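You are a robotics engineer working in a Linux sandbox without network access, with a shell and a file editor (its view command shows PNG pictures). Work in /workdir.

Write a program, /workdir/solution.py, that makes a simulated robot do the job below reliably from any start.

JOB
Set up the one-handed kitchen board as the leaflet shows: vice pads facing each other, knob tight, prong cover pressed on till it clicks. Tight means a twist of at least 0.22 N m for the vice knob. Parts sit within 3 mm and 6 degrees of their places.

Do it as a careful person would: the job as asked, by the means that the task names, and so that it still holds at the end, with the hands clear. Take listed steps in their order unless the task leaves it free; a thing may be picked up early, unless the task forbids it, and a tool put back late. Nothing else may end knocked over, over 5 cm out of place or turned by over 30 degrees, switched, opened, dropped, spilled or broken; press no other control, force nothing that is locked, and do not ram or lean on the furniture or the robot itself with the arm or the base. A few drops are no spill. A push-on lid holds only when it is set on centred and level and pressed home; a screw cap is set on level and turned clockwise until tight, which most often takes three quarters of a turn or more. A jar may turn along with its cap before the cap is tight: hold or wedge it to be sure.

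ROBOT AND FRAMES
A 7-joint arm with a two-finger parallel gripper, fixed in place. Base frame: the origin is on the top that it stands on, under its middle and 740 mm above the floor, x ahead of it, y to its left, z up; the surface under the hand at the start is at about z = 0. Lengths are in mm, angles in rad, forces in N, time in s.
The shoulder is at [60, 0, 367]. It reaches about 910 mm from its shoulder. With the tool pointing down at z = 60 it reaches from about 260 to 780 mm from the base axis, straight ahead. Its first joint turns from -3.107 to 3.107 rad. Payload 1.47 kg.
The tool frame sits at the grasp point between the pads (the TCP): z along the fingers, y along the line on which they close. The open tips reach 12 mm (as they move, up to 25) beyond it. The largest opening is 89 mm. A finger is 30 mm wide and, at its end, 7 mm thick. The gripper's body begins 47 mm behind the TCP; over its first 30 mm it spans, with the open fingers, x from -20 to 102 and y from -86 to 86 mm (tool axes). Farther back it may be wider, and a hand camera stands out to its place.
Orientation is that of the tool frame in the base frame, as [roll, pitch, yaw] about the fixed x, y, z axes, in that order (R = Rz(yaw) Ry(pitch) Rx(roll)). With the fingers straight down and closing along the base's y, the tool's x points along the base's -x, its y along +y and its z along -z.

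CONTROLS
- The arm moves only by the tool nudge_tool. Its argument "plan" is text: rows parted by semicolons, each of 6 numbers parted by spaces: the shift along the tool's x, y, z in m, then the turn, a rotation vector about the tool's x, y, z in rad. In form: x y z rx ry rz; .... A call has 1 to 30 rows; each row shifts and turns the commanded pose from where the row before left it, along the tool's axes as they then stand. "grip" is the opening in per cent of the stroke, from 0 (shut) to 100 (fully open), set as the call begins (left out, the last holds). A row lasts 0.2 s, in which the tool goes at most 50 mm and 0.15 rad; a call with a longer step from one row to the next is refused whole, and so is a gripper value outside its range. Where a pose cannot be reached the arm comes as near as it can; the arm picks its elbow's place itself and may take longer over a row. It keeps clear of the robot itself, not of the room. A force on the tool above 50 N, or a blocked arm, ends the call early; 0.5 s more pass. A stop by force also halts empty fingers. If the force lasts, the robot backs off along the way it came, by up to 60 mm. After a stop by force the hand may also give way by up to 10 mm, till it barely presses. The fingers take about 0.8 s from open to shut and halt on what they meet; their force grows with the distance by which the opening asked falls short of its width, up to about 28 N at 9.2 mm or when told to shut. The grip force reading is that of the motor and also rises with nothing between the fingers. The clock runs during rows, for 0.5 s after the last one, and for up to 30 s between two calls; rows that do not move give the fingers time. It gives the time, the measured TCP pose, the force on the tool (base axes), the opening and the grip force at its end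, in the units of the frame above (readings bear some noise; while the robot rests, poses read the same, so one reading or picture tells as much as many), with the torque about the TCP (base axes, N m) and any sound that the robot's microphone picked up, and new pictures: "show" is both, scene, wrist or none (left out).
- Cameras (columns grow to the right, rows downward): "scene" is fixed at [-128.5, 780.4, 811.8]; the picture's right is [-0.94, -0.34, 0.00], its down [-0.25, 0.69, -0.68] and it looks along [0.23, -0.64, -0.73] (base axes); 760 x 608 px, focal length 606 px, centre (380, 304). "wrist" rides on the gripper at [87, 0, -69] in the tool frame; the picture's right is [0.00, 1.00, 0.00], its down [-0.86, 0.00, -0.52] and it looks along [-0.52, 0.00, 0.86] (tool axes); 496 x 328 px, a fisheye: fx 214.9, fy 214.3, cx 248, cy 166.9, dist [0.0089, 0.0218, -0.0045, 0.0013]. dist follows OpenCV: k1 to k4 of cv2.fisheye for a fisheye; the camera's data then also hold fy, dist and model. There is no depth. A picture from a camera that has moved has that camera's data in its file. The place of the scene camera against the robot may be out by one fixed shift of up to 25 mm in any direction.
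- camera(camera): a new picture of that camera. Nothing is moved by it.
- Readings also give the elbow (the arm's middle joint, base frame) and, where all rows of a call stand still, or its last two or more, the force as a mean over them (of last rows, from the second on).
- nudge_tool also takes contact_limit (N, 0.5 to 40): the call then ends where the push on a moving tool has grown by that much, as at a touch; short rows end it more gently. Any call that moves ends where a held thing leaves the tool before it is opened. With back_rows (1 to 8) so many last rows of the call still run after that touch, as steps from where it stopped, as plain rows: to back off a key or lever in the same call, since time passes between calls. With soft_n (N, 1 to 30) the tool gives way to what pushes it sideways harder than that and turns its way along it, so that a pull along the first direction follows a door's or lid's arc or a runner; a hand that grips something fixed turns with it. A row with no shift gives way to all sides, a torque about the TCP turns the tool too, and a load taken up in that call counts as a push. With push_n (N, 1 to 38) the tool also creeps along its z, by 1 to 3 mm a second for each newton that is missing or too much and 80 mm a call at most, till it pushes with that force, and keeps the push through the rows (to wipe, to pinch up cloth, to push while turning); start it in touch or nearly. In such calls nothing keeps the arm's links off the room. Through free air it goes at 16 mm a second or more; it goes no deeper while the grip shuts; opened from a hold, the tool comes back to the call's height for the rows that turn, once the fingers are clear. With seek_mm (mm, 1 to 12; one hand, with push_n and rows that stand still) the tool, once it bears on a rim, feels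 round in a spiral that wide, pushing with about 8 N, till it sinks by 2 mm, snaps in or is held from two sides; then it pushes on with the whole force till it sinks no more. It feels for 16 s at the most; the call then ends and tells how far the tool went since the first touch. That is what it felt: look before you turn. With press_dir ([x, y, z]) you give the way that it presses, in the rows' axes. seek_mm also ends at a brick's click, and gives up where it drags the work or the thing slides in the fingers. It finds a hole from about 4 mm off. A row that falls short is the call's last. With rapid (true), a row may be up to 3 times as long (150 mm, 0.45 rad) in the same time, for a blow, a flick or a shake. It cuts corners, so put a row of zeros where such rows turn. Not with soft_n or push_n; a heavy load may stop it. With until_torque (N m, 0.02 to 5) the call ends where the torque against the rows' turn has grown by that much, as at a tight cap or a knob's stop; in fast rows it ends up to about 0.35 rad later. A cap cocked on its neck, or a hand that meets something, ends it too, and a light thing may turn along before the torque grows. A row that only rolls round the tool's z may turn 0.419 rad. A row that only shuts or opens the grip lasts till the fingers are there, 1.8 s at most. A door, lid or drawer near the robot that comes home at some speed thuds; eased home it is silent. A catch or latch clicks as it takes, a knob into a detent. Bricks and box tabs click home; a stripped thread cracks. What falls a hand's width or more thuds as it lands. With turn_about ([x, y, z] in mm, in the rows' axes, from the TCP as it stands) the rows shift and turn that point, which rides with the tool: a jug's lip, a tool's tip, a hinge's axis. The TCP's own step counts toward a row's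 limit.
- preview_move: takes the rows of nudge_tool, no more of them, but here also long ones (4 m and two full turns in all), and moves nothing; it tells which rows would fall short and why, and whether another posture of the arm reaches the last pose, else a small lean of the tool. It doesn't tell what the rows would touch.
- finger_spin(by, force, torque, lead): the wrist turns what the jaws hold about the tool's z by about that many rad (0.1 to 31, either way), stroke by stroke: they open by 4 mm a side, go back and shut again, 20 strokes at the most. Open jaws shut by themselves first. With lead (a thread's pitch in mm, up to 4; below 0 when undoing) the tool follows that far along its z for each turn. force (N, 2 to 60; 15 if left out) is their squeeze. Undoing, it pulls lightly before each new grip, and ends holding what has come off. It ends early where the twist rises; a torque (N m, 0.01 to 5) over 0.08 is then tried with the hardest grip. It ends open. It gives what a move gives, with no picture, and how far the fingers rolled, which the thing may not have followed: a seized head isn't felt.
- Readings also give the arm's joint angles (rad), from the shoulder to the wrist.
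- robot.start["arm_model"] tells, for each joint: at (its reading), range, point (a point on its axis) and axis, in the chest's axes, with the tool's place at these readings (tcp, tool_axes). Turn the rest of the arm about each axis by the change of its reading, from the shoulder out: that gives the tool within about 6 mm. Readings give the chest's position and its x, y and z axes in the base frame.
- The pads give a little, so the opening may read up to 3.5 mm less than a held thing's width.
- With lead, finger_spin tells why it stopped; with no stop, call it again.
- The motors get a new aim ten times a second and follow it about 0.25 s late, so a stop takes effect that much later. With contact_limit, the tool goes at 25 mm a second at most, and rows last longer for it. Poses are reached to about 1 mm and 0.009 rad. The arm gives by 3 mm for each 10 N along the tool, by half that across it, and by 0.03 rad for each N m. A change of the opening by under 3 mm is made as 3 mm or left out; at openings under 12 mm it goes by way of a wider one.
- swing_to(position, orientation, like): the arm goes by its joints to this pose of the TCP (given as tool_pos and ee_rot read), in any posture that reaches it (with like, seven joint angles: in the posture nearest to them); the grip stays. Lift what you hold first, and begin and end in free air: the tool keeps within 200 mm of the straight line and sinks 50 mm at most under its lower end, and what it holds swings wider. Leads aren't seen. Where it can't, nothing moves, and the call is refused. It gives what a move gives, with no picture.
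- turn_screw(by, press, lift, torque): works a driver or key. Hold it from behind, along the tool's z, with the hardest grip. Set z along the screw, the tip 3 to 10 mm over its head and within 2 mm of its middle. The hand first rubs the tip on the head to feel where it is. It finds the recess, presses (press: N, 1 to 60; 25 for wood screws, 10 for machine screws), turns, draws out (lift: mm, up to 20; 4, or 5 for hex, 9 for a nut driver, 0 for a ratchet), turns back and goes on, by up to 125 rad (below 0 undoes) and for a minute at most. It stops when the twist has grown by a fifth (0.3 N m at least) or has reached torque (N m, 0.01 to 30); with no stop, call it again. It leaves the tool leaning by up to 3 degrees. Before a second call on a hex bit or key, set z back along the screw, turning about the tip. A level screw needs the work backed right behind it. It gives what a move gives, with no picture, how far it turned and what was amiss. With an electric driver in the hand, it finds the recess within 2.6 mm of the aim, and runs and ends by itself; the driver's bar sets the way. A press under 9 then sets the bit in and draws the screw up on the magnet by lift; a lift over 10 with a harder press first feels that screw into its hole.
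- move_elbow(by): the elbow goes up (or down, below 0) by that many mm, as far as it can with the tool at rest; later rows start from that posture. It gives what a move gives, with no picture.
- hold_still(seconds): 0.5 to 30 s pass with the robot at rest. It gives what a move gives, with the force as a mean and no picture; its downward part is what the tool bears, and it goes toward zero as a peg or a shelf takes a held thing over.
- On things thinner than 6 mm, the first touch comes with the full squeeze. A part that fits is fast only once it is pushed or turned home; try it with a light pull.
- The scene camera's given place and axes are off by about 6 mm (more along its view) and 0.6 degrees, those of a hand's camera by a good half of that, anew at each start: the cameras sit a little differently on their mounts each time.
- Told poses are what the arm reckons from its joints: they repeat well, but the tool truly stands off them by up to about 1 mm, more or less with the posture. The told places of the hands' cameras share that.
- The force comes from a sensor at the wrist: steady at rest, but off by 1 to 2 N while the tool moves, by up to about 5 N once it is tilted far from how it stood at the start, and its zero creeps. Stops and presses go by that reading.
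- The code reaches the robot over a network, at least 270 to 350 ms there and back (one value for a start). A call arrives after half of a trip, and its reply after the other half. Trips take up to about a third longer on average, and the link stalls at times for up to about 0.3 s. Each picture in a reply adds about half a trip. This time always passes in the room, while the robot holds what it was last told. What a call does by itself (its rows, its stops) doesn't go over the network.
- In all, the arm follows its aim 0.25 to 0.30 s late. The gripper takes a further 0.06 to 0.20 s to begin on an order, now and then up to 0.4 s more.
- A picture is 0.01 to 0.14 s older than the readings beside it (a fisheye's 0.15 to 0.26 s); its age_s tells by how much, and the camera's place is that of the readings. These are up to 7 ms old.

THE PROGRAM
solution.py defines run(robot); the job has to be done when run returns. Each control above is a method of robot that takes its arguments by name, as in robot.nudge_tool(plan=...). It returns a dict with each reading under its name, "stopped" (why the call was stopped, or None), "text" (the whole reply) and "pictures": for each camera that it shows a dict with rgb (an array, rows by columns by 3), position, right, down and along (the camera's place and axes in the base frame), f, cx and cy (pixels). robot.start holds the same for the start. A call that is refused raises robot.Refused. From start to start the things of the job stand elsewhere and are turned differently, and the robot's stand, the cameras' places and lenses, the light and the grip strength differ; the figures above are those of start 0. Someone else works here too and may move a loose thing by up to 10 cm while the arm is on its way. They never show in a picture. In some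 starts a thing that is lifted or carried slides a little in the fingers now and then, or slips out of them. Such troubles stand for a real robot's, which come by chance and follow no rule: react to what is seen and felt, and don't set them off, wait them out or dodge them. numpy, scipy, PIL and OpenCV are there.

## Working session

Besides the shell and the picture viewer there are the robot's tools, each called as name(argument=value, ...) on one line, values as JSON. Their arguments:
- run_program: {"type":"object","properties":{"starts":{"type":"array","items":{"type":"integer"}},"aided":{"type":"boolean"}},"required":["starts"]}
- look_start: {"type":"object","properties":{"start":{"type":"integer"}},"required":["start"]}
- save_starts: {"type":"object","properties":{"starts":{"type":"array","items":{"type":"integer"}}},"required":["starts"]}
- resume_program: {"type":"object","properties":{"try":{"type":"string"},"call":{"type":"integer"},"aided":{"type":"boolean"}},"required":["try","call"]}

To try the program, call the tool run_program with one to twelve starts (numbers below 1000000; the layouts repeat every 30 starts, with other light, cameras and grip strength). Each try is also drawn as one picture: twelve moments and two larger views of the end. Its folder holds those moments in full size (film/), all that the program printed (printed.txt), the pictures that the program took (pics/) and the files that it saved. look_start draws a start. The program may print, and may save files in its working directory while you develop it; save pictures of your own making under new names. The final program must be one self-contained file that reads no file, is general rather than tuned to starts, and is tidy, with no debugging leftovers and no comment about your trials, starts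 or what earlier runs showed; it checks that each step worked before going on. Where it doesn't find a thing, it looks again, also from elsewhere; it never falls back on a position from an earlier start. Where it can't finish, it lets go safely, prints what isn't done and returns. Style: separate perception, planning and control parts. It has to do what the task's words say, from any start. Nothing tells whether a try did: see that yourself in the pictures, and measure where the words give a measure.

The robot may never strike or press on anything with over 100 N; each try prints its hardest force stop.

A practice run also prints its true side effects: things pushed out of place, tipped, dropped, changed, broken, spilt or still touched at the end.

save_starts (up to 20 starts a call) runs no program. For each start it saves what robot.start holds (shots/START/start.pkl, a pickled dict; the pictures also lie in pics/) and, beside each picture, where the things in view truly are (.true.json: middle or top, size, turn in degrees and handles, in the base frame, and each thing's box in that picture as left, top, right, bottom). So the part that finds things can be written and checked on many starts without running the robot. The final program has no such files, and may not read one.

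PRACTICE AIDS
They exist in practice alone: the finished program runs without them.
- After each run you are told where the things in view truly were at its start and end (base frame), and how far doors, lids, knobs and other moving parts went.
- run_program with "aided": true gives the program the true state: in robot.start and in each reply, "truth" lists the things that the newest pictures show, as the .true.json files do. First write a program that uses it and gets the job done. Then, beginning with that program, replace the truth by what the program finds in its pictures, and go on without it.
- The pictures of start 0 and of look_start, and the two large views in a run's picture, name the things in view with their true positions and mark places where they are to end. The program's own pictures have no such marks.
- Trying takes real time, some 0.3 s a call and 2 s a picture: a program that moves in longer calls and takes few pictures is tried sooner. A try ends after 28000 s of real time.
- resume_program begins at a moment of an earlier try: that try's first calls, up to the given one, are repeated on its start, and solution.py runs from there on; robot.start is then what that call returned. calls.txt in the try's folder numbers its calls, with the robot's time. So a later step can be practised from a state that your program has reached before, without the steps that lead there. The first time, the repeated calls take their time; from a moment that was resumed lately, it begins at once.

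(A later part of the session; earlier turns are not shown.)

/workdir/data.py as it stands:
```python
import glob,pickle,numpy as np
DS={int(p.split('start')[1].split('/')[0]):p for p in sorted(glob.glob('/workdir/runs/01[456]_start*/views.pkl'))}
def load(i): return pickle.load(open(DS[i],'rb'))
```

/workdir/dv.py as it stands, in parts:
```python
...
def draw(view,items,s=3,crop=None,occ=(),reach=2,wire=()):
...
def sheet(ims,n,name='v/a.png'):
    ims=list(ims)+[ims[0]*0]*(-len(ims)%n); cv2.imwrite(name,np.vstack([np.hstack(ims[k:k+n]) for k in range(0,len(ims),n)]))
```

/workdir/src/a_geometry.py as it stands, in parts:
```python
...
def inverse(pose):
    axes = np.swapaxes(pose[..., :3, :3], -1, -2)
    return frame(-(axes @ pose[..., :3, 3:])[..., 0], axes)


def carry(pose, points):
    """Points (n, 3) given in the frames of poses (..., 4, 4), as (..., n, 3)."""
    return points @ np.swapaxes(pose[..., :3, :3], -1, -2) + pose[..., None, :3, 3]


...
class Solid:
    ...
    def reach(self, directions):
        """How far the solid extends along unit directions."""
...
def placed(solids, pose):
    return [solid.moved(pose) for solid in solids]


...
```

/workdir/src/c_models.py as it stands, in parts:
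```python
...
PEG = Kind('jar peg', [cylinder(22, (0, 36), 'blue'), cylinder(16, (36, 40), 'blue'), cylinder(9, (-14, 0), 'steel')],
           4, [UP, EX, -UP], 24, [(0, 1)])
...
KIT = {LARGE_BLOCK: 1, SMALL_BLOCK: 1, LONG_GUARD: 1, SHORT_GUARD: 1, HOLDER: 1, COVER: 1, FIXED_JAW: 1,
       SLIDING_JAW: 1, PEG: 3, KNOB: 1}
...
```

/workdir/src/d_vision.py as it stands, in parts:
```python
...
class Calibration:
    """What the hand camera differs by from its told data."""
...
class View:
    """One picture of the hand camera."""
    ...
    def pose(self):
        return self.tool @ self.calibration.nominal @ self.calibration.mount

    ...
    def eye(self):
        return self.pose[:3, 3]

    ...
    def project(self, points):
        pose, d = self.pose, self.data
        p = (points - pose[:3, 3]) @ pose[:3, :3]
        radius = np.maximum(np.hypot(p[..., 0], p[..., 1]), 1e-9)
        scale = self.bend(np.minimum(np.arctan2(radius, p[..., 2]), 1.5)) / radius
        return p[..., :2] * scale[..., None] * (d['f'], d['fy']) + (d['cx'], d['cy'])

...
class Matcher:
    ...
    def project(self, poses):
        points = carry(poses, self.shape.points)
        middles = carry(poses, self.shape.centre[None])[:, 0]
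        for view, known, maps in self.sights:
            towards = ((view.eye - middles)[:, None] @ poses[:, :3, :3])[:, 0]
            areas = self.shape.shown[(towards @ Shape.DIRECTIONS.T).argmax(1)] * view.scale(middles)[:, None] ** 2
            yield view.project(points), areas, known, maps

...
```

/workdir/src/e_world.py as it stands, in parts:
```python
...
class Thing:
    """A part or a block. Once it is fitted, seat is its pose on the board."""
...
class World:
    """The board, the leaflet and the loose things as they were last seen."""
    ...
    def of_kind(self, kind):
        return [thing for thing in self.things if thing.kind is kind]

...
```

```bash
cd /workdir; cat dv.py; python - <<'E'
import pickle
f=open('runs/020_start7/views.pkl','rb'); V=[]
while True:
    try: V.append(pickle.load(f))
    except EOFError: break
print(len(V))
for k in (33,34,165,171): print(k, V[k]['truth'])
E
```

```text
import glob,time,sys
for f in sorted(glob.glob('/workdir/src/*.py')): exec(compile(open(f).read(),f,'exec'))
from data import *
from util import L
np.set_printoptions(suppress=True,precision=3,linewidth=200)
def mkview(r,cal): return View(r['pictures']['wrist'],frame(r['tool_pos'],Rotation.from_euler('xyz',r['ee_rot']).as_matrix()),min(r['grip_width'],88.7),cal)
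def tboard(T):
    B=[t for t in T if 'board' in t['name']][0]; return frame((*B['centre'][:2],28),about(UP,np.radians(B['yaw'])))
def draw(view,items,s=3,crop=None,occ=(),reach=2,wire=()):
    im=np.clip(view.rgb[...,::-1]*255,0,255).astype(np.uint8); im=cv2.resize(im,None,fx=s,fy=s,interpolation=cv2.INTER_CUBIC)
    for solids in items:
        e=Edges(solids,view,occ,reach)
        for p,w,m in zip(view.project(e.points),e.weights,e.misses):
            cv2.circle(im,tuple(((p+.5)*s-.5).round().astype(int).tolist()),1,(0,255,0) if w>.3 and abs(m)<.6 else (255,0,255) if w>.3 else (255,255,0),-1)
    for so in wire:
        for p in view.project(so.edges(2/view.scale(so.pose[:3,3]),view.eye)[0]): cv2.circle(im,tuple(((p+.5)*s-.5).round().astype(int).tolist()),0,(0,255,255),-1)
    if crop is not None:
        c=((view.project(np.array(crop[0],float))+.5)*s).astype(int); h=crop[1]
        im=cv2.copyMakeBorder(im,h,h,h,h,0); c=np.clip(c,0,[496*s,328*s]); im=im[c[1]:c[1]+2*h,c[0]:c[0]+2*h]
    return im
def sheet(ims,n,name='v/a.png'):
    ims=list(ims)+[ims[0]*0]*(-len(ims)%n); cv2.imwrite(name,np.vstack([np.hstack(ims[k:k+n]) for k in range(0,len(ims),n)]))
388
33 [{'name': 'long bread guard', 'centre': [136.0, 461.0, 17.0], 'size': [120.0, 12.0, 33.0], 'yaw': -70.0, 'tilt': 1, 'foot_top_z': [0.0, 33.0]}, {'name': 'short bread guard', 'centre': [245.0, 195.0, 32.0], 'size': [80.0, 12.0, 33.0], 'yaw': -180.0, 'tilt': 0, 'foot_top_z': [15.0, 48.0]}, {'name': 'prong holder', 'centre': [184.0, 575.0, 23.0], 'size': [40.0, 40.0, 45.0], 'yaw': 80.0, 'tilt': 0, 'foot_top_z': [0.0, 45.0]}, {'name': 'fixed vice jaw', 'centre': [431.0, 369.0, 10.0], 'size': [76.0, 19.0, 47.0], 'yaw': -33.0, 'tilt': 90, 'foot_top_z': [0.0, 19.0]}, {'name': 'sliding vice jaw', 'centre': [437.0, -272.0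, 17.0], 'size': [101.0, 76.0, 34.0], 'yaw': -65.0, 'tilt': 0, 'foot_top_z': [0.0, 34.0]}, {'name': 'jar peg', 'centre': [237.0, -395.0, 27.0], 'size': [22.0, 22.0, 54.0], 'yaw': -103.0, 'tilt': 0, 'foot_top_z': [0.0, 54.0]}, {'name': 'jar peg', 'centre': [324.0, -396.0, 27.0], 'size': [22.0, 22.0, 54.0], 'yaw': 4.0, 'tilt': 0, 'foot_top_z': [0.0, 54.0]}, {'name': 'jar peg', 'centre': [141.0, -239.0, 27.0], 'size': [22.0, 22.0, 54.0], 'yaw': -24.0, 'tilt': 0, 'foot_top_z': [0.0, 54.0]}, {'name': 'prong cover', 'centre': [367.0, 459.0, 19.0], 'size': [48.0, 48.0, 37.0], 'yaw': -82.0, 'tilt': 0, 'foot_top_z': [0.0, 37.0]}, {'name': 'vice knob', 'centre': [302.0, -212.0, 14.0], 'size': [36.0, 36.0, 27.0], 'yaw': -34.0, 'tilt': 0, 'foot_top_z': [0.0, 27.0]}, {'name': 'parts block', 'centre': [265.0, 340.0, 10.0], 'size': [140.0, 150.0, 20.0], 'yaw': -90.0, 'tilt': 0, 'foot_top_z': [0.0, 20.0]}]
34 [{'name': 'long bread guard', 'centre': [66.0, -430.0, 304.0], 'size': [120.0, 12.0, 33.0], 'yaw': 8.0, 'tilt': 90, 'foot_top_z': [244.0, 364.0]}, {'name': 'short bread guard', 'centre': [245.0, 195.0, 32.0], 'size': [80.0, 12.0, 33.0], 'yaw': -180.0, 'tilt': 0, 'foot_top_z': [15.0, 48.0]}, {'name': 'prong holder', 'centre': [184.0, 575.0, 23.0], 'size': [40.0, 40.0, 45.0], 'yaw': 80.0, 'tilt': 0, 'foot_top_z': [0.0, 45.0]}, {'name': 'fixed vice jaw', 'centre': [431.0, 369.0, 10.0], 'size': [76.0, 19.0, 47.0], 'yaw': -33.0, 'tilt': 90, 'foot_top_z': [0.0, 19.0]}, {'name': 'sliding vice jaw', 'centre': [437.0, -272.0, 17.0], 'size': [101.0, 76.0, 34.0], 'yaw': -65.0, 'tilt': 0, 'foot_top_z': [0.0, 34.0]}, {'name': 'jar peg', 'centre': [237.0, -395.0, 27.0], 'size': [22.0, 22.0, 54.0], 'yaw': -103.0, 'tilt': 0, 'foot_top_z': [0.0, 54.0]}, {'name': 'jar peg', 'centre': [324.0, -396.0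, 27.0], 'size': [22.0, 22.0, 54.0], 'yaw': 4.0, 'tilt': 0, 'foot_top_z': [0.0, 54.0]}, {'name': 'jar peg', 'centre': [141.0, -239.0, 27.0], 'size': [22.0, 22.0, 54.0], 'yaw': -24.0, 'tilt': 0, 'foot_top_z': [0.0, 54.0]}, {'name': 'vice knob', 'centre': [302.0, -212.0, 14.0], 'size': [36.0, 36.0, 27.0], 'yaw': -34.0, 'tilt': 0, 'foot_top_z': [0.0, 27.0]}, {'name': 'parts block', 'centre': [215.0, -245.0, 10.0], 'size': [150.0, 50.0, 20.0], 'yaw': -90.0, 'tilt': 0, 'foot_top_z': [0.0, 20.0]}]
165 [{'name': 'long bread guard', 'centre': [66.0, 455.0, 60.0], 'size': [120.0, 12.0, 33.0], 'yaw': 22.0, 'tilt': 90, 'foot_top_z': [0.0, 120.0]}, {'name': 'short bread guard', 'centre': [247.0, 195.0, 32.0], 'size': [80.0, 12.0, 33.0], 'yaw': 180.0, 'tilt': 0, 'foot_top_z': [15.0, 48.0]}, {'name': 'prong holder', 'centre': [73.0, -430.0, 23.0], 'size': [40.0, 40.0, 45.0], 'yaw': 93.0, 'tilt': 0, 'foot_top_z': [0.0, 45.0]}, {'name': 'fixed vice jaw', 'centre': [348.0, -109.0, 39.0], 'size': [76.0, 19.0, 47.0], 'yaw': 180.0, 'tilt': 0, 'foot_top_z': [15.0, 62.0]}, {'name': 'sliding vice jaw', 'centre': [350.0, -4.0, 45.0], 'size': [101.0, 76.0, 34.0], 'yaw': -90.0, 'tilt': 0, 'foot_top_z': [28.0, 62.0]}, {'name': 'jar peg', 'centre': [219.0, -423.0, 11.0], 'size': [22.0, 22.0, 54.0], 'yaw': -36.0, 'tilt': 90, 'foot_top_z': [-2.0, 24.0]}, {'name': 'jar peg', 'centre': [324.0, -396.0, 27.0], 'size': [22.0, 22.0, 54.0], 'yaw': 4.0, 'tilt': 0, 'foot_top_z': [0.0, 54.0]}, {'name': 'jar peg', 'centre': [141.0, -239.0, 27.0], 'size': [22.0, 22.0, 54.0], 'yaw': -24.0, 'tilt': 0, 'foot_top_z': [0.0, 54.0]}, {'name': 'prong cover', 'centre': [367.0, 459.0, 19.0], 'size': [48.0, 48.0, 37.0], 'yaw': -82.0, 'tilt': 0, 'foot_top_z': [0.0, 37.0]}, {'name': 'vice knob', 'centre': [350.0, 19.0, 53.0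], 'size': [36.0, 36.0, 27.0], 'yaw': -139.0, 'tilt': 0, 'foot_top_z': [40.0, 67.0]}, {'name': 'parts block', 'centre': [215.0, -245.0, 10.0], 'size': [150.0, 50.0, 20.0], 'yaw': -90.0, 'tilt': 0, 'foot_top_z': [0.0, 20.0]}]
171 [{'name': 'long bread guard', 'centre': [66.0, 455.0, 60.0], 'size': [120.0, 12.0, 33.0], 'yaw': 22.0, 'tilt': 90, 'foot_top_z': [0.0, 120.0]}, {'name': 'short bread guard', 'centre': [247.0, 195.0, 32.0], 'size': [80.0, 12.0, 33.0], 'yaw': 180.0, 'tilt': 0, 'foot_top_z': [15.0, 48.0]}, {'name': 'prong holder', 'centre': [73.0, -430.0, 23.0], 'size': [40.0, 40.0, 45.0], 'yaw': 93.0, 'tilt': 0, 'foot_top_z': [0.0, 45.0]}, {'name': 'fixed vice jaw', 'centre': [348.0, -109.0, 39.0], 'size': [76.0, 19.0, 47.0], 'yaw': 180.0, 'tilt': 0, 'foot_top_z': [15.0, 62.0]}, {'name': 'sliding vice jaw', 'centre': [350.0, -4.0, 45.0], 'size': [101.0, 76.0, 34.0], 'yaw': -90.0, 'tilt': 0, 'foot_top_z': [28.0, 62.0]}, {'name': 'jar peg', 'centre': [484.0, -335.0, 27.0], 'size': [22.0, 22.0, 54.0], 'yaw': 145.0, 'tilt': 0, 'foot_top_z': [0.0, 54.0]}, {'name': 'jar peg', 'centre': [324.0, -396.0, 27.0], 'size': [22.0, 22.0, 54.0], 'yaw': 4.0, 'tilt': 0, 'foot_top_z': [0.0, 54.0]}, {'name': 'jar peg', 'centre': [141.0, -239.0, 27.0], 'size': [22.0, 22.0, 54.0], 'yaw': -24.0, 'tilt': 0, 'foot_top_z': [0.0, 54.0]}, {'name': 'vice knob', 'centre': [350.0, 19.0, 53.0], 'size': [36.0, 36.0, 27.0], 'yaw': -139.0, 'tilt': 0, 'foot_top_z': [40.0, 67.0]}, {'name': 'parts block', 'centre': [215.0, -245.0, 10.0], 'size': [150.0, 50.0, 20.0], 'yaw': -90.0, 'tilt': 0, 'foot_top_z': [0.0, 20.0]}, {'name': 'one-handed kitchen board', 'centre': [290.0, 40.0, 26.0], 'size': [340.0, 220.0, 51.0], 'yaw': -91.0, 'tilt': 0, 'foot_top_z': [0.0, 51.0]}]
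```

```bash
cd /workdir; cat > rv.py <<'E'
from dv import *
import pickle
def log(*a,level=0): print(*a)
KINDS=list(KIT)
def load(run):
    import glob
    d=glob.glob('/workdir/runs/%s*'%run)[0]
    f=open(d+'/views.pkl','rb'); V=[None]
    while True:
        try: V.append(pickle.load(f))
        except EOFError: break
    return V
def restore(s,cal=None):
    if cal is None:
        cal=Calibration(); vars(cal).update(s['cal'])
    pic=dict(s['pic']); pic['rgb']=cv2.imdecode(pic['rgb'],1)
    v=View(pic,s['tool'],s['opening'],cal)
    if s['held']: v.load=placed(KINDS[s['held'][0]].solids,v.tool@s['held'][1])
    return v
def world_of(s):
    w=World(); vars(w.calibration).update(s['cal']); w.board=s['board']; w.leaflet=s['leaflet']
    for k,p,seat in s['things']:
        t=Thing(KINDS[k],p,1,.8,1000); t.seat=seat; w.things.append(t)
    return w
def tru(s,name): return [(t['centre'],t['yaw'],t['tilt'],t['foot_top_z']) for t in s['truth'] or [] if name in t['name']]
def label(im,t):
    im=np.ascontiguousarray(im); cv2.putText(im,str(t),(4,16),0,.5,(255,255,255),1); return im
E
cat > q.py <<'E'
from rv import *
V=load('020')
ims=[]
for k in (30,31,32,33):
    v=restore(V[k]); ims.append(label(draw(v,[],3,((136,461,17),250)),k))
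for k in (71,72):
    v=restore(V[k]); ims.append(label(draw(v,[v.load],3,(v.tool[:3,3]+12*v.tool[:3,2],250)),k))
sheet(ims,3)
E
python q.py; grep -n ' 32 ' runs/020_start7/log1.txt | cut -c1-500
```

```text
28: 108   205  32    long br up[0. 0. 1.] q0.88 a0.85 p9454 | long br up[0. 0. 1.] q0.98 a0.85 p8987 | long br up[-0. -0.  1.] q0.98 a0.85 p8987 | long br up[0. 0. 1.] q0.98 a0.85 p8987 | long br up[-0.  0. -1.] q0.91 a0.81 p9582 | long br up[ 0. -0. -1.] q0.92 a0.81 p10061 | long br up[-0. -0.  1.] q0.98 a0.85 p8987 |
29: 108   205  32    parts b up[-0. -0.  1.] q1.00 a0.91 p15602 | parts b up[0. 0. 1.] q0.54 a0.86 p14734 | parts b up[0. 0. 1.] q1.00 a0.90 p15604 | parts b up[-0. -0.  1.] q0.54 a0.86 p14735 | parts b up[ 0. -0.  1.] q0.60 a0.89 p12282 | parts b up[0. 0. 1.] q0.57 a0.87 p12266 |
30: 108   205  32    long br up[ 0. -0. -1.] q0.49 a0.35 p718 | long br up[-0.1  1.  -0. ] q0.41 a0.70 p450 | long br up[-0.  1. -0.] q0.14 a0.21 p973 | long br up[0.1 1.  0. ] q0.68 a0.58 p450 | long br up[-0. -0. -1.] q0.42 a0.15 p1193 | long br up[0.1 0.1 1. ] q0.63 a0.21 p800 |
```

View /workdir/v/a.png

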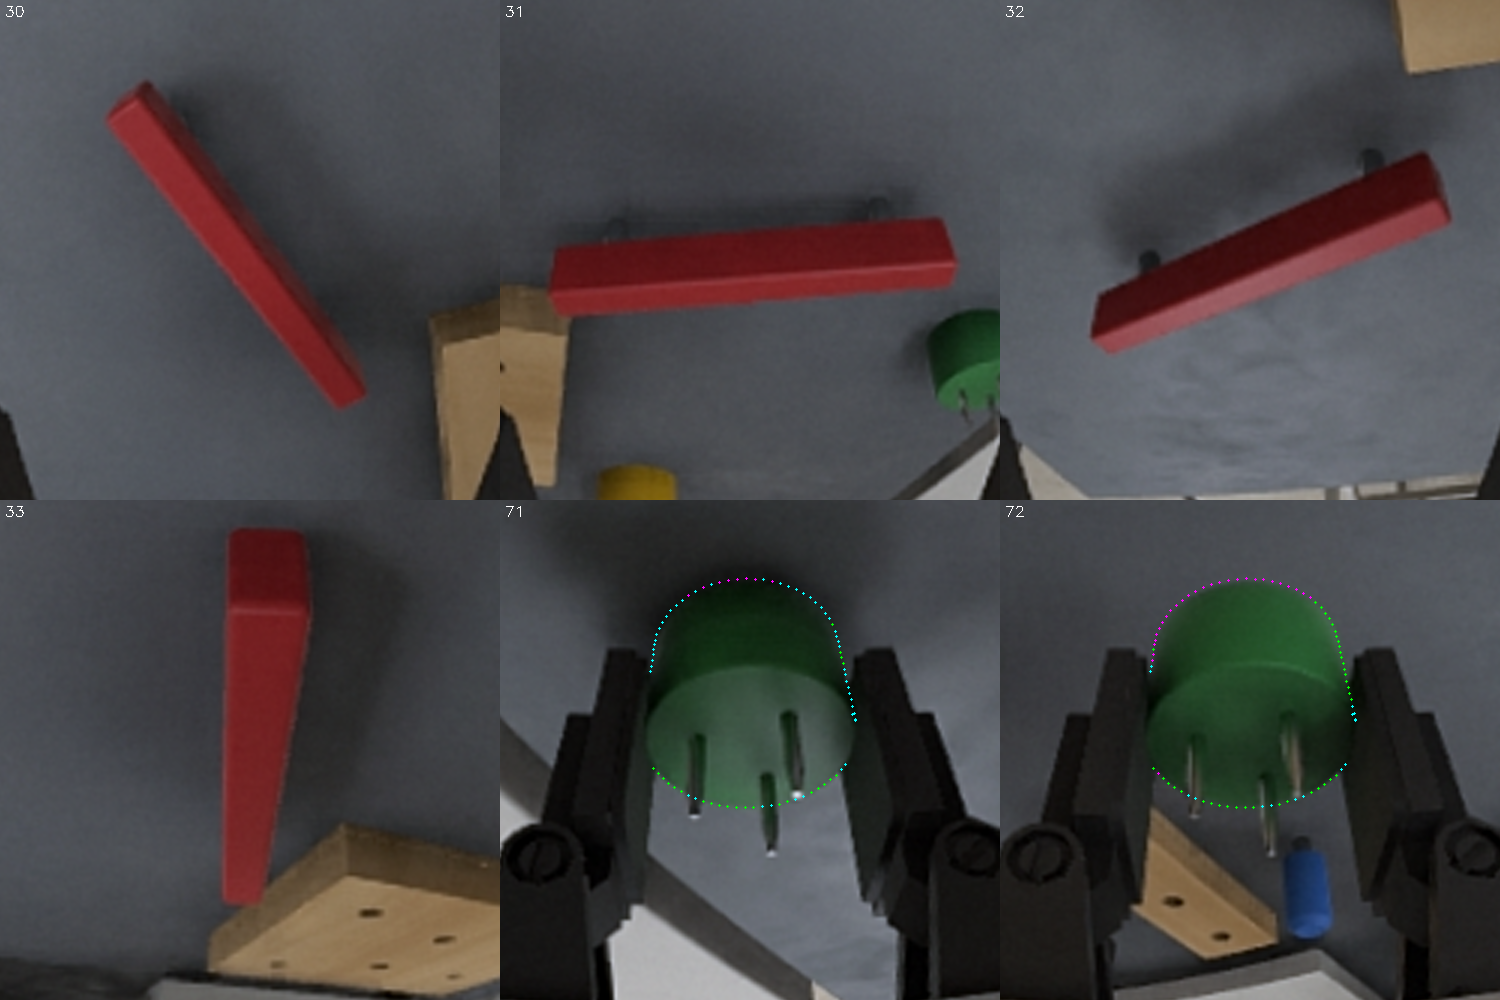

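```bash
cd /workdir; cat > q.py <<'E'
from rv import *
V=load('020')
ims=[]
for k in (166,167,172,173,174,175,180,181,207,208,209,157):
    v=restore(V[k]); s=V[k]
    K=KINDS[s['held'][0]]
    P=v.tool@s['held'][1]
    print(k,K.name,(P@[0,0,13,1])[:3].round(1),'tilt %.1f'%np.degrees(np.arccos(P[2,2])),[t for t in tru(s,K.name) if np.linalg.norm(t[0]-P[:3,3])<60])
    ims.append(label(draw(v,[v.load],3,(v.tool[:3,3]+12*v.tool[:3,2],190)),k))
sheet(ims,4)
E
python q.py
```

```text
166 jar peg [ 219.2 -423.3   10.5] tilt 90.1 [([219.0, -423.0, 11.0], -36.0, 90, [-2.0, 24.0])]
167 jar peg [ 480.9 -331.5  110.6] tilt 0.1 [([483.0, -333.0, 111.0], 145.0, 5, [83.0, 139.0])]
172 jar peg [ 324.4 -396.2   26. ] tilt 0.3 [([324.0, -396.0, 27.0], 4.0, 0, [0.0, 54.0])]
173 jar peg [203.1  -6.1 110.6] tilt 0.2 [([204.0, -8.0, 111.0], 4.0, 6, [83.0, 140.0])]
174 jar peg [202.8  -5.6  59.5] tilt 0.4 [([204.0, -7.0, 61.0], 4.0, 6, [32.0, 89.0])]
175 jar peg [202.7  -6.5  59.3] tilt 0.4 [([204.0, -8.0, 60.0], 4.0, 7, [32.0, 89.0])]
180 jar peg [ 484.  -335.    26.8] tilt 0.5 [([484.0, -335.0, 27.0], 145.0, 1, [0.0, 54.0])]
181 jar peg [ 334.5 -428.1  111.1] tilt 0.2 [([334.0, -428.0, 109.0], 130.0, 0, [82.0, 136.0])]
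207 jar peg [ 339.9 -435.8   26.2] tilt 0.7 [([340.0, -436.0, 27.0], 129.0, 0, [0.0, 54.0])]
208 jar peg [202.6  -5.8 110.9] tilt 0.2 [([203.0, -7.0, 112.0], 129.0, 6, [84.0, 140.0])]
209 jar peg [202.8  -6.4  59.1] tilt 0.7 [([204.0, -8.0, 60.0], 129.0, 6, [32.0, 88.0])]
157 vice knob [ 302.8 -212.1   13.6] tilt 0.3 [([303.0, -212.0, 14.0], -34.0, 0, [0.0, 27.0])]
```

View /workdir/v/a.png

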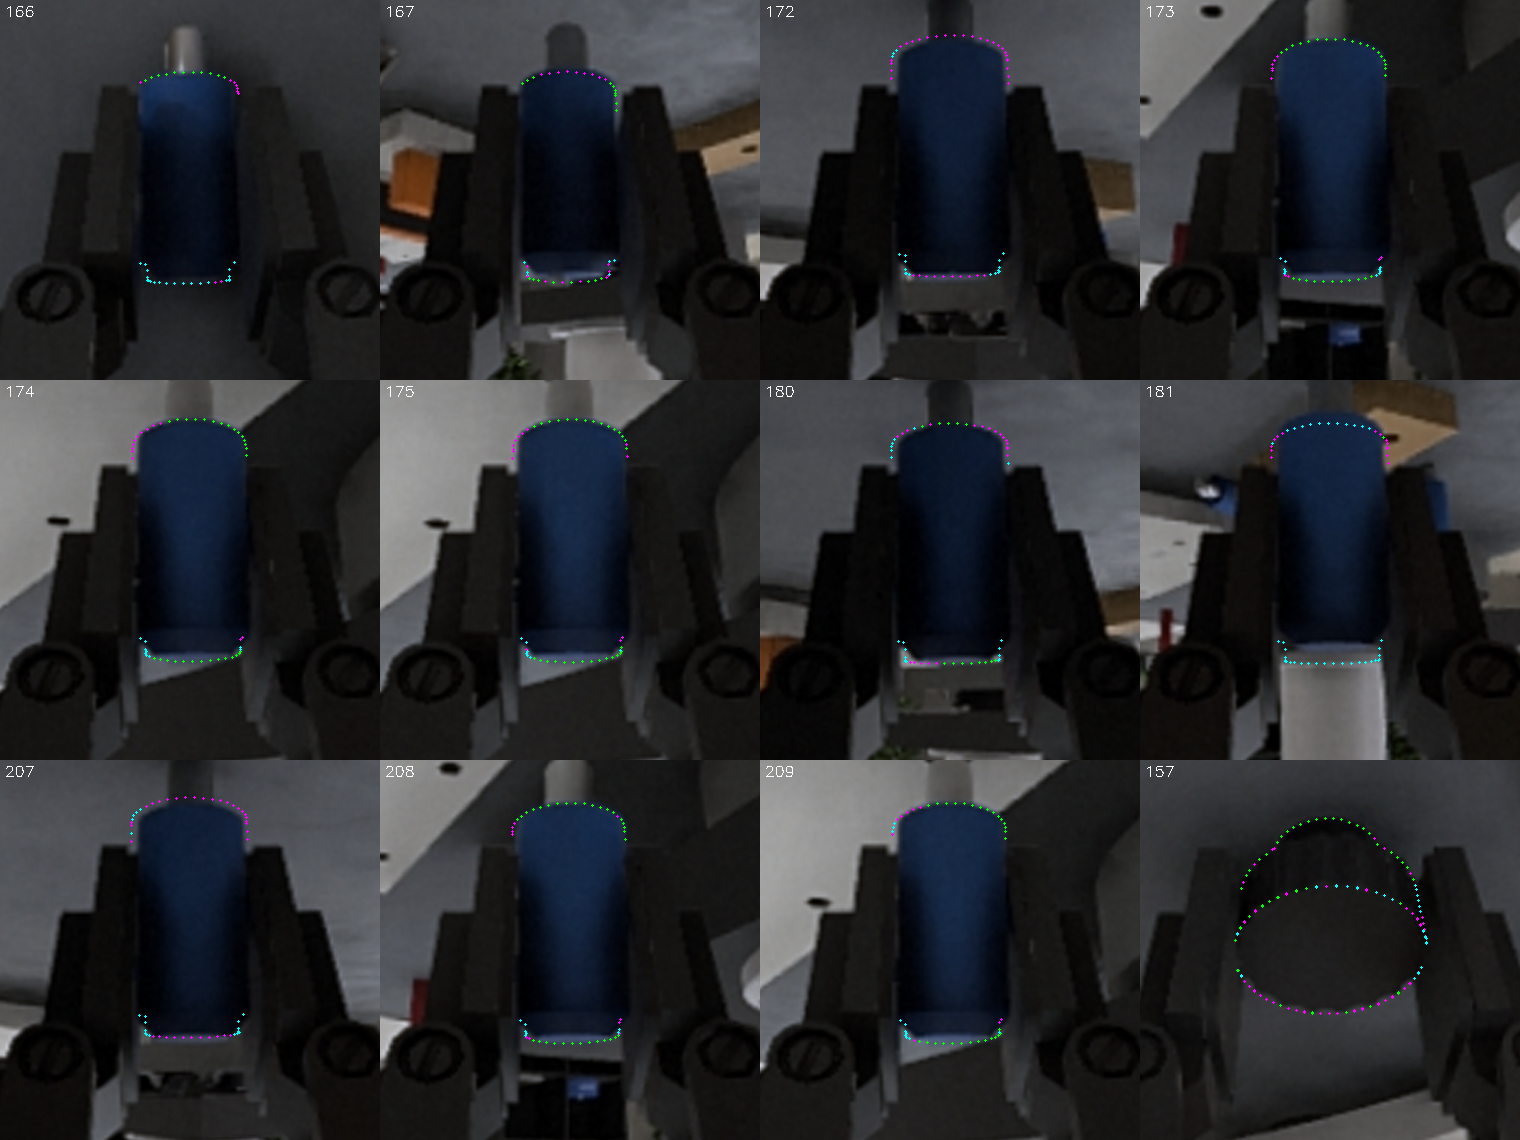

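```bash
cd /workdir; cat >> rv.py <<'E'
def boxc(K):
    return np.array([(K.reach(a)-K.reach(-a))/2 for a in np.eye(3)])
def held_report(V):
    last=None
    for k,s in enumerate(V):
        if s is None or not s['held']: last=None if s is None or not s['held'] else last; continue
        K=KINDS[s['held'][0]]; v=restore(s); P=v.tool@s['held'][1]; c=carry(P,boxc(K)[None])[0]
        T=[t for t in tru(s,K.name) if np.linalg.norm(t[0]-c)<40]
        if not T: continue
        t=T[0]; loc=carry(inverse(v.tool),np.array([t[0]],float))[0]
        print('--' if last is None else '  ',k,K.name[:10],'true in tool',loc.round(1),'est',carry(s['held'][1],boxc(K)[None])[0].round(1),'tilt true %d est %.1f'%(t[2],np.degrees(np.arccos(P[2,2]))),'z',round(v.tool[2,3]))
        last=k
E
python -c "
from rv import *
held_report(load('020'))" | head -120
```

```text
-- 25 short brea true in tool [-7.4 -0.2 26.7] est [-7.4  0.  27.7] tilt true 1 est 0.0 z 44
   26 short brea true in tool [-6.5  0.4 27.2] est [-7.4 -0.  27.7] tilt true 0 est 0.4 z 128
   27 short brea true in tool [-6.8 -0.4 27.2] est [-7.4  0.1 27.7] tilt true 0 est 0.5 z 76
-- 34 long bread true in tool [ 5.2 -0.2 21.9] est [-3.6 -0.  13. ] tilt true 1 est 179.0 z 36
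   35 long bread true in tool [ 5.7 -0.4 21.9] est [-4.7  0.2 14.7] tilt true 90 est 90.1 z 293
   36 long bread true in tool [ 6.2  0.  22.3] est [-4.6  0.3 14.7] tilt true 90 est 90.0 z 157
-- 71 prong hold true in tool [-0.4 -0.1 17.3] est [-0.1  0.  17.7] tilt true 0 est 0.2 z 40
   72 prong hold true in tool [ 0.3 -0.3 17.6] est [-0.1  0.  17.7] tilt true 0 est 0.1 z 125
-- 77 prong hold true in tool [ 0.6 -0.4 16.8] est [ 0.3  0.  17. ] tilt true 0 est 0.1 z 40
   78 prong hold true in tool [ 1.2  0.2 17.7] est [ 0.3  0.  17. ] tilt true 0 est 0.2 z 124
-- 83 prong hold true in tool [ 0.2  0.3 16.5] est [ 0.1  0.  16.9] tilt true 0 est 0.4 z 40
   84 prong hold true in tool [ 0.3  0.2 17. ] est [ 0.1  0.  16.9] tilt true 0 est 0.2 z 123
   85 prong hold true in tool [-0.8  0.  17.5] est [-1.9  0.2 18.1] tilt true 2 est 0.4 z 124
-- 90 prong hold true in tool [-0.3  0.  16.5] est [ 0.1 -0.  17.1] tilt true 0 est 0.3 z 40
   91 prong hold true in tool [ 0.1  0.3 18.2] est [-1.8  0.2 18.6] tilt true 1 est 0.3 z 125
   92 prong hold true in tool [-0.3 -0.3 17.5] est [-1.8  0.2 18.7] tilt true 2 est 0.1 z 74
   93 prong hold true in tool [-0.6 -0.3 17.9] est [-1.8  0.2 18.7] tilt true 1 est 0.3 z 125
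-- 98 prong hold true in tool [-0.5  0.4 17.4] est [-0.5 -0.  17.8] tilt true 0 est 0.1 z 40
   99 prong hold true in tool [-0.9  0.  17.5] est [-0.5 -0.  17.8] tilt true 0 est 0.3 z 124
-- 104 prong hold true in tool [ 0.5  0.  17.2] est [-0.2  0.  17.2] tilt true 0 est 0.1 z 40
   105 prong hold true in tool [ 0.   0.2 16.9] est [-0.2  0.  17.2] tilt true 0 est 0.1 z 124
-- 110 prong hold true in tool [ 0.9 -0.2 17.3] est [ 0.6  0.  17.6] tilt true 0 est 0.2 z 40
   111 prong hold true in tool [ 0.5 -0.  18.4] est [ 0.6  0.  17.6] tilt true 0 est 0.2 z 124
   112 prong hold true in tool [ 0.7  0.3 18.7] est [-1.2  0.2 19.3] tilt true 1 est 0.3 z 126
-- 117 prong hold true in tool [ 0.4  0.3 16.6] est [ 0.2 -0.  16.7] tilt true 0 est 0.4 z 40
   118 prong hold true in tool [-0.3 -0.2 17. ] est [ 0.2 -0.  16.7] tilt true 1 est 0.1 z 123
   119 prong hold true in tool [ 0.3  0.1 17.7] est [-1.3  0.3 18.4] tilt true 1 est 0.3 z 125
-- 124 prong hold true in tool [ 0.3 -0.4 16.5] est [ 0.1  0.  16.9] tilt true 0 est 0.4 z 40
   125 prong hold true in tool [ 0.9 -0.  17.2] est [ 0.1  0.  16.9] tilt true 0 est 0.1 z 123
   126 prong hold true in tool [-0.  -0.2 17.4] est [-1.5  0.1 18.4] tilt true 1 est 0.3 z 125
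-- 131 fixed vice true in tool [ 5.4 -0.1 28.2] est [ 4.8  0.  28.8] tilt true 90 est 90.0 z 26
   132 fixed vice true in tool [ 5.3  0.5 28.3] est [ 5.2  0.  29.2] tilt true 0 est 0.3 z 132
   133 fixed vice true in tool [ 5.3  0.6 28.5] est [ 5.2  0.2 29.3] tilt true 0 est 0.2 z 81
-- 140 sliding vi true in tool [12.6  0.  11.1] est [12.1 -0.  10.6] tilt true 0 est 0.1 z 28
   141 sliding vi true in tool [12.5  0.1 11. ] est [12.4 -0.  10.9] tilt true 0 est 0.3 z 112
   142 sliding vi true in tool [12.7 -0.4 11.2] est [12.4 -0.  11.1] tilt true 1 est 0.5 z 83
-- 147 sliding vi true in tool [-12.5   0.7  10.3] est [-12.8  -0.   10.1] tilt true 0 est 0.4 z 27
   148 sliding vi true in tool [-12.3   0.4  11.2] est [-12.6   0.1  10.3] tilt true 3 est 0.2 z 111
   149 sliding vi true in tool [-12.2  -0.3  11.6] est [-12.6   0.1  12.4] tilt true 0 est 0.2 z 114
   150 sliding vi true in tool [-11.9   0.   11.6] est [-12.6   0.1  12.4] tilt true 0 est 0.2 z 86
-- 157 vice knob true in tool [-0.3 -0.1 24. ] est [-0.1  0.  23.9] tilt true 0 est 0.3 z 38
   158 vice knob true in tool [ 0.1 -0.1 23.7] est [-0.8  0.1 25.2] tilt true 0 est 0.1 z 123
   159 vice knob true in tool [-0.5 -0.4 24. ] est [-0.8  0.2 25.2] tilt true 0 est 0.1 z 94
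-- 166 jar peg true in tool [-4.2 -0.3 27.3] est [-4.7 -0.  27.5] tilt true 90 est 90.1 z 28
   167 jar peg true in tool [-4.5 -0.5 28.1] est [-6.7 -0.1 29.6] tilt true 5 est 0.1 z 135
-- 172 jar peg true in tool [ 9.   0.2 18.6] est [ 9.7  0.  19.3] tilt true 0 est 0.3 z 48
   173 jar peg true in tool [ 9.9  0.1 18.6] est [ 8.1 -0.  19.8] tilt true 6 est 0.2 z 132
   174 jar peg true in tool [ 9.2 -0.3 17.7] est [ 8.1  0.1 19.8] tilt true 6 est 0.4 z 81
   175 jar peg true in tool [ 9.7 -0.2 18.4] est [ 8.1  0.2 19.8] tilt true 7 est 0.4 z 81
-- 180 jar peg true in tool [ 8.6 -0.  18.1] est [ 8.7  0.  18.3] tilt true 1 est 0.5 z 47
   181 jar peg true in tool [ 9.5  0.3 20.3] est [ 8.7  0.  18.3] tilt true 0 est 0.2 z 131
   182 jar peg true in tool [ 9.9  0.1 20.1] est [ 8.3  0.1 21.9] tilt true 8 est 0.0 z 134
-- 190 jar peg true in tool [ 3.2  0.2 31.3] est [ 3.   0.  31.6] tilt true 90 est 90.1 z 31
   191 jar peg true in tool [ 4.5  0.2 32.9] est [ 0.4  0.2 33.4] tilt true 11 est 0.4 z 139
   192 jar peg true in tool [ 4.9  0.1 33.1] est [ 1.   0.3 36.6] tilt true 13 est 0.3 z 143
-- 200 jar peg true in tool [ 3.  -0.3 31.1] est [ 3.3  0.  32.3] tilt true 90 est 90.2 z 31
   201 jar peg true in tool [ 2.4  0.4 33.9] est [-0.3  0.2 36.9] tilt true 5 est 0.1 z 137
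   202 jar peg true in tool [ 2.7 -0.3 34.6] est [-0.9  0.4 39. ] tilt true 6 est 0.3 z 144
-- 207 jar peg true in tool [ 8.8  0.  18.8] est [ 9.   0.  19.6] tilt true 0 est 0.7 z 48
   208 jar peg true in tool [ 7.7  0.2 18.7] est [ 7.1 -0.  20.1] tilt true 6 est 0.2 z 132
   209 jar peg true in tool [ 8.5 -0.2 18.5] est [ 7.1  0.1 20.1] tilt true 6 est 0.7 z 80
   210 jar peg true in tool [ 8.4  0.4 18.7] est [ 8.6  0.2 18.3] tilt true 25 est 0.2 z 130
   211 jar peg true in tool [ 8.3 -0.  18.2] est [ 8.2  0.3 19.3] tilt true 22 est 0.3 z 131
-- 219 jar peg true in tool [ 3.4  0.5 31.6] est [ 3.2 -0.  32.3] tilt true 90 est 90.2 z 31
   220 jar peg true in tool [ 3.9 -0.3 31.8] est [ 0.6  0.1 35.4] tilt true 6 est 0.1 z 139
-- 225 jar peg true in tool [ 8.8 -0.1 18.6] est [ 9.7  0.  18.3] tilt true 0 est 0.3 z 48
   226 jar peg true in tool [ 8.6  0.2 18. ] est [ 7.7 -0.1 19.6] tilt true 6 est 0.2 z 132
-- 234 jar peg true in tool [ 3.3 -0.2 31.6] est [ 3.5  0.  32.3] tilt true 90 est 90.2 z 31
   235 jar peg true in tool [ 4.5  0.4 36.3] est [ 0.1  0.3 35.5] tilt true 4 est 0.2 z 140
   236 jar peg true in tool [ 5.7  0.  39.2] est [ 1.4  0.3 41.7] tilt true 7 est 0.3 z 147
   237 jar peg true in tool [ 6.7  0.3 39.7] est [ 3.   0.4 44.1] tilt true 9 est 0.3 z 150
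-- 245 jar peg true in tool [ 3.1 -0.2 31.3] est [ 2.9  0.  31.8] tilt true 90 est 90.2 z 31
   246 jar peg true in tool [ 3.  -0.1 32.2] est [ 0.1  0.  35.2] tilt true 3 est 0.3 z 138
   247 jar peg true in tool [ 2.8  0.1 32.8] est [-1.1  0.3 37.5] tilt true 18 est 0.2 z 145
-- 255 jar peg true in tool [ 3.4 -0.3 31.8] est [ 3.2 -0.  32.3] tilt true 90 est 90.2 z 31
   256 jar peg true in tool [ 3.7 -0.1 31.7] est [ 0.8  0.  34.5] tilt true 11 est 0.1 z 140
   257 jar peg true in tool [ 3.5 -0.1 32.1] est [-2.   0.4 37.8] tilt true 18 est 0.3 z 143
-- 262 jar peg true in tool [ 3.7  0.2 31.4] est [ 3.6  0.  32. ] tilt true 90 est 89.9 z 31
-- 267 jar peg true in tool [ 0.5  0.6 20. ] est [ 0.6  0.  20.9] tilt true 1 est 0.3 z 46
-- 272 jar peg true in tool [ 2.6 -0.1 30.5] est [ 3.9  0.  32.3] tilt true 90 est 90.2 z 31
   273 jar peg true in tool [ 2.7  0.  32.5] est [-0.5  0.3 35.7] tilt true 1 est 0.1 z 137
   274 jar peg true in tool [ 2.3  0.3 32.1] est [-3.9  0.6 38.9] tilt true 21 est 0.2 z 146
   275 jar peg true in tool [ 3.  -0.  32.1] est [-1.8  0.6 36.3] tilt true 17 est 0.3 z 142
-- 283 jar peg true in tool [ 2.9 -0.2 31.5] est [ 3.2 -0.  32.1] tilt true 90 est 90.2 z 31
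   284 jar peg true in tool [ 3.5  0.5 31.7] est [ 0.3  0.2 34.1] tilt true 12 est 0.4 z 140
   285 jar peg true in tool [ 3.5  0.1 31.6] est [ 0.3  0.1 34.1] tilt true 12 est 0.3 z 140
-- 293 jar peg true in tool [ 2.3  0.  31.5] est [ 2.3  0.  32.1] tilt true 90 est 90.2 z 32
   294 jar peg true in tool [ 2.9 -0.5 31.7] est [-0.7  0.  36.3] tilt true 5 est 0.3 z 138
-- 299 jar peg true in tool [ 0.5 -0.1 21. ] est [ 0.7 -0.  21.7] tilt true 0 est 0.2 z 47
   300 jar peg true in tool [ 0.4 -0.2 21.5] est [ 0.7 -0.  21.7] tilt true 0 est 0.2 z 132
   301 jar peg true in tool [ 0.1 -0.3 21.3] est [ 0.3  0.  21.4] tilt true 7 est 0.2 z 132
-- 306 jar peg true in tool [ 1.4  0.2 19.9] est [ 1.4 -0.  20.4] tilt true 0 est 0.3 z 47
   307 jar peg true in tool [ 2.4 -0.1 25.3] est [ 0.8 -0.  20.5] tilt true 6 est 0.2 z 131
   308 jar peg true in tool [ 2.6 -0.  26. ] est [ 2.   0.  27.3] tilt true 10 est 0.3 z 138
   309 jar peg true in tool [ 3.   0.2 25.7] est [ 2.6  0.  25.7] tilt true 10 est 0.2 z 85
   310 jar peg true in tool [ 2.5  0.1 25.5] est [ 2.6  0.1 25.7] tilt true 10 est 0.5 z 86
   311 jar peg true in tool [ 2.3  0.3 26.2] est [ 2.6  0.1 25.7] tilt true 10 est 0.6 z 85
   312 jar peg true in tool [ 2.3  0.3 25.7] est [ 2.6  0.2 25.7] tilt true 10 est 0.2 z 85
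   313 jar peg true in tool [ 3.5  0.1 30.6] est [ 2.6  0.2 25.7] tilt true 10 est 0.1 z 137
   314 jar peg true in tool [ 3.5 -0.  30.8] est [ 4.3  0.2 30.1] tilt true 9 est 0.2 z 141
-- 322 jar peg true in tool [ 3.4 -0.4 31.6] est [ 3.   0.  31.8] tilt true 90 est 89.7 z 31
   323 jar peg true in tool [ 3.5  0.1 31.3] est [-2.5  0.3 40.2] tilt true 0 est 0.1 z 138
   324 jar peg true in tool [ 3.4 -0.1 31.6] est [ 0.5  0.2 34.4] tilt true 3 est 0.1 z 136
-- 329 jar peg true in tool [ 1.8  0.1 19.9] est [ 2.2  0.  20.5] tilt true 0 est 0.3 z 47
   330 jar peg true in tool [ 1.7 -0.3 20.2] est [ 1.2  0.  20.7] tilt true 5 est 0.3 z 131
   331 jar peg true in tool [ 1.8  0.  19.9] est [ 1.4  0.1 20.2] tilt true 9 est 0.2 z 131
   332 jar peg true in tool [ 1.6 -0.6 20. ] est [ 1.4  0.1 20.2] tilt true 9 est 0.2 z 80
   333 jar peg true in tool [ 1.9 -0.6 19.8] est [ 1.4  0.2 20.2] tilt true 10 est 0.6 z 80
   334 jar peg true in tool [ 2.2 -0.3 19.9] est [ 1.5  0.2 20.2] tilt true 9 est 0.2 z 79
-- 339 jar peg true in tool [ 3.9 -0.2 19.9] est [ 4.7 -0.  19.8] tilt true 90 est 90.2 z 31
   340 jar peg true in tool [ 4.7 -0.3 20.2] est [ 2.2  0.  21.9] tilt true 89 est 90.2 z 116
-- 345 jar peg true in tool [ 3.8  0.4 30.5] est [ 3.9  0.  30.9] tilt true 90 est 90.2 z 30
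   346 jar peg true in tool [ 3.7  0.2 30.4] est [ 1.4  0.1 34.5] tilt true 5 est 0.2 z 138
   347 jar peg true in tool [ 4.   0.2 31.3] est [-2.7  0.3 37.6] tilt true 29 est 0.1 z 146
   348 jar peg true in tool [ 3.7  0.  31.5] est [-0.7  0.5 35.5] tilt true 21 est 0.3 z 143
-- 353 jar peg true in tool [ 2.8 -0.6 31.8] est [ 3.  -0.  32.2] tilt true 90 est 90.1 z 31
   354 jar peg true in tool [ 3.1 -0.2 32.3] est [ 0.1  0.  35.9] tilt true 4 est 0.2 z 138
   355 jar peg true in tool [ 2.9 -0.5 32. ] est [-2.   0.3 37.2] tilt true 17 est 0.2 z 143
-- 360 jar peg true in tool [ 2.7  0.2 31.6] est [ 2.7 -0.  32. ] tilt true 90 est 90.1 z 31
   361 jar peg true in tool [ 2.8 -0.  32. ] est [-1.2  0.2 36.6] tilt true 7 est 0.4 z 139
```

```bash
cd /workdir; cat > q.py <<'E'
from rv import *
V=load('020')
ims=[]
for k in (165,171,170,169,166,172,180,339):
    v=restore(V[k]); s=V[k]; v.rgb=v.rgb**.6
    if s['held']: so=v.load; c=so[0].pose[:3,3]
    else:
        w=world_of(s); t=min(w.of_kind(PEG),key=lambda t:np.linalg.norm(v.project(t.middle)-(248,160))); so=t.solids; c=t.middle
    ims.append(label(draw(v,[],6 if s['held'] else 9,(c,250),wire=so if k not in(170,169) else []),k))
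sheet(ims,4)
E
python q.py
```

```text
(no output)
```

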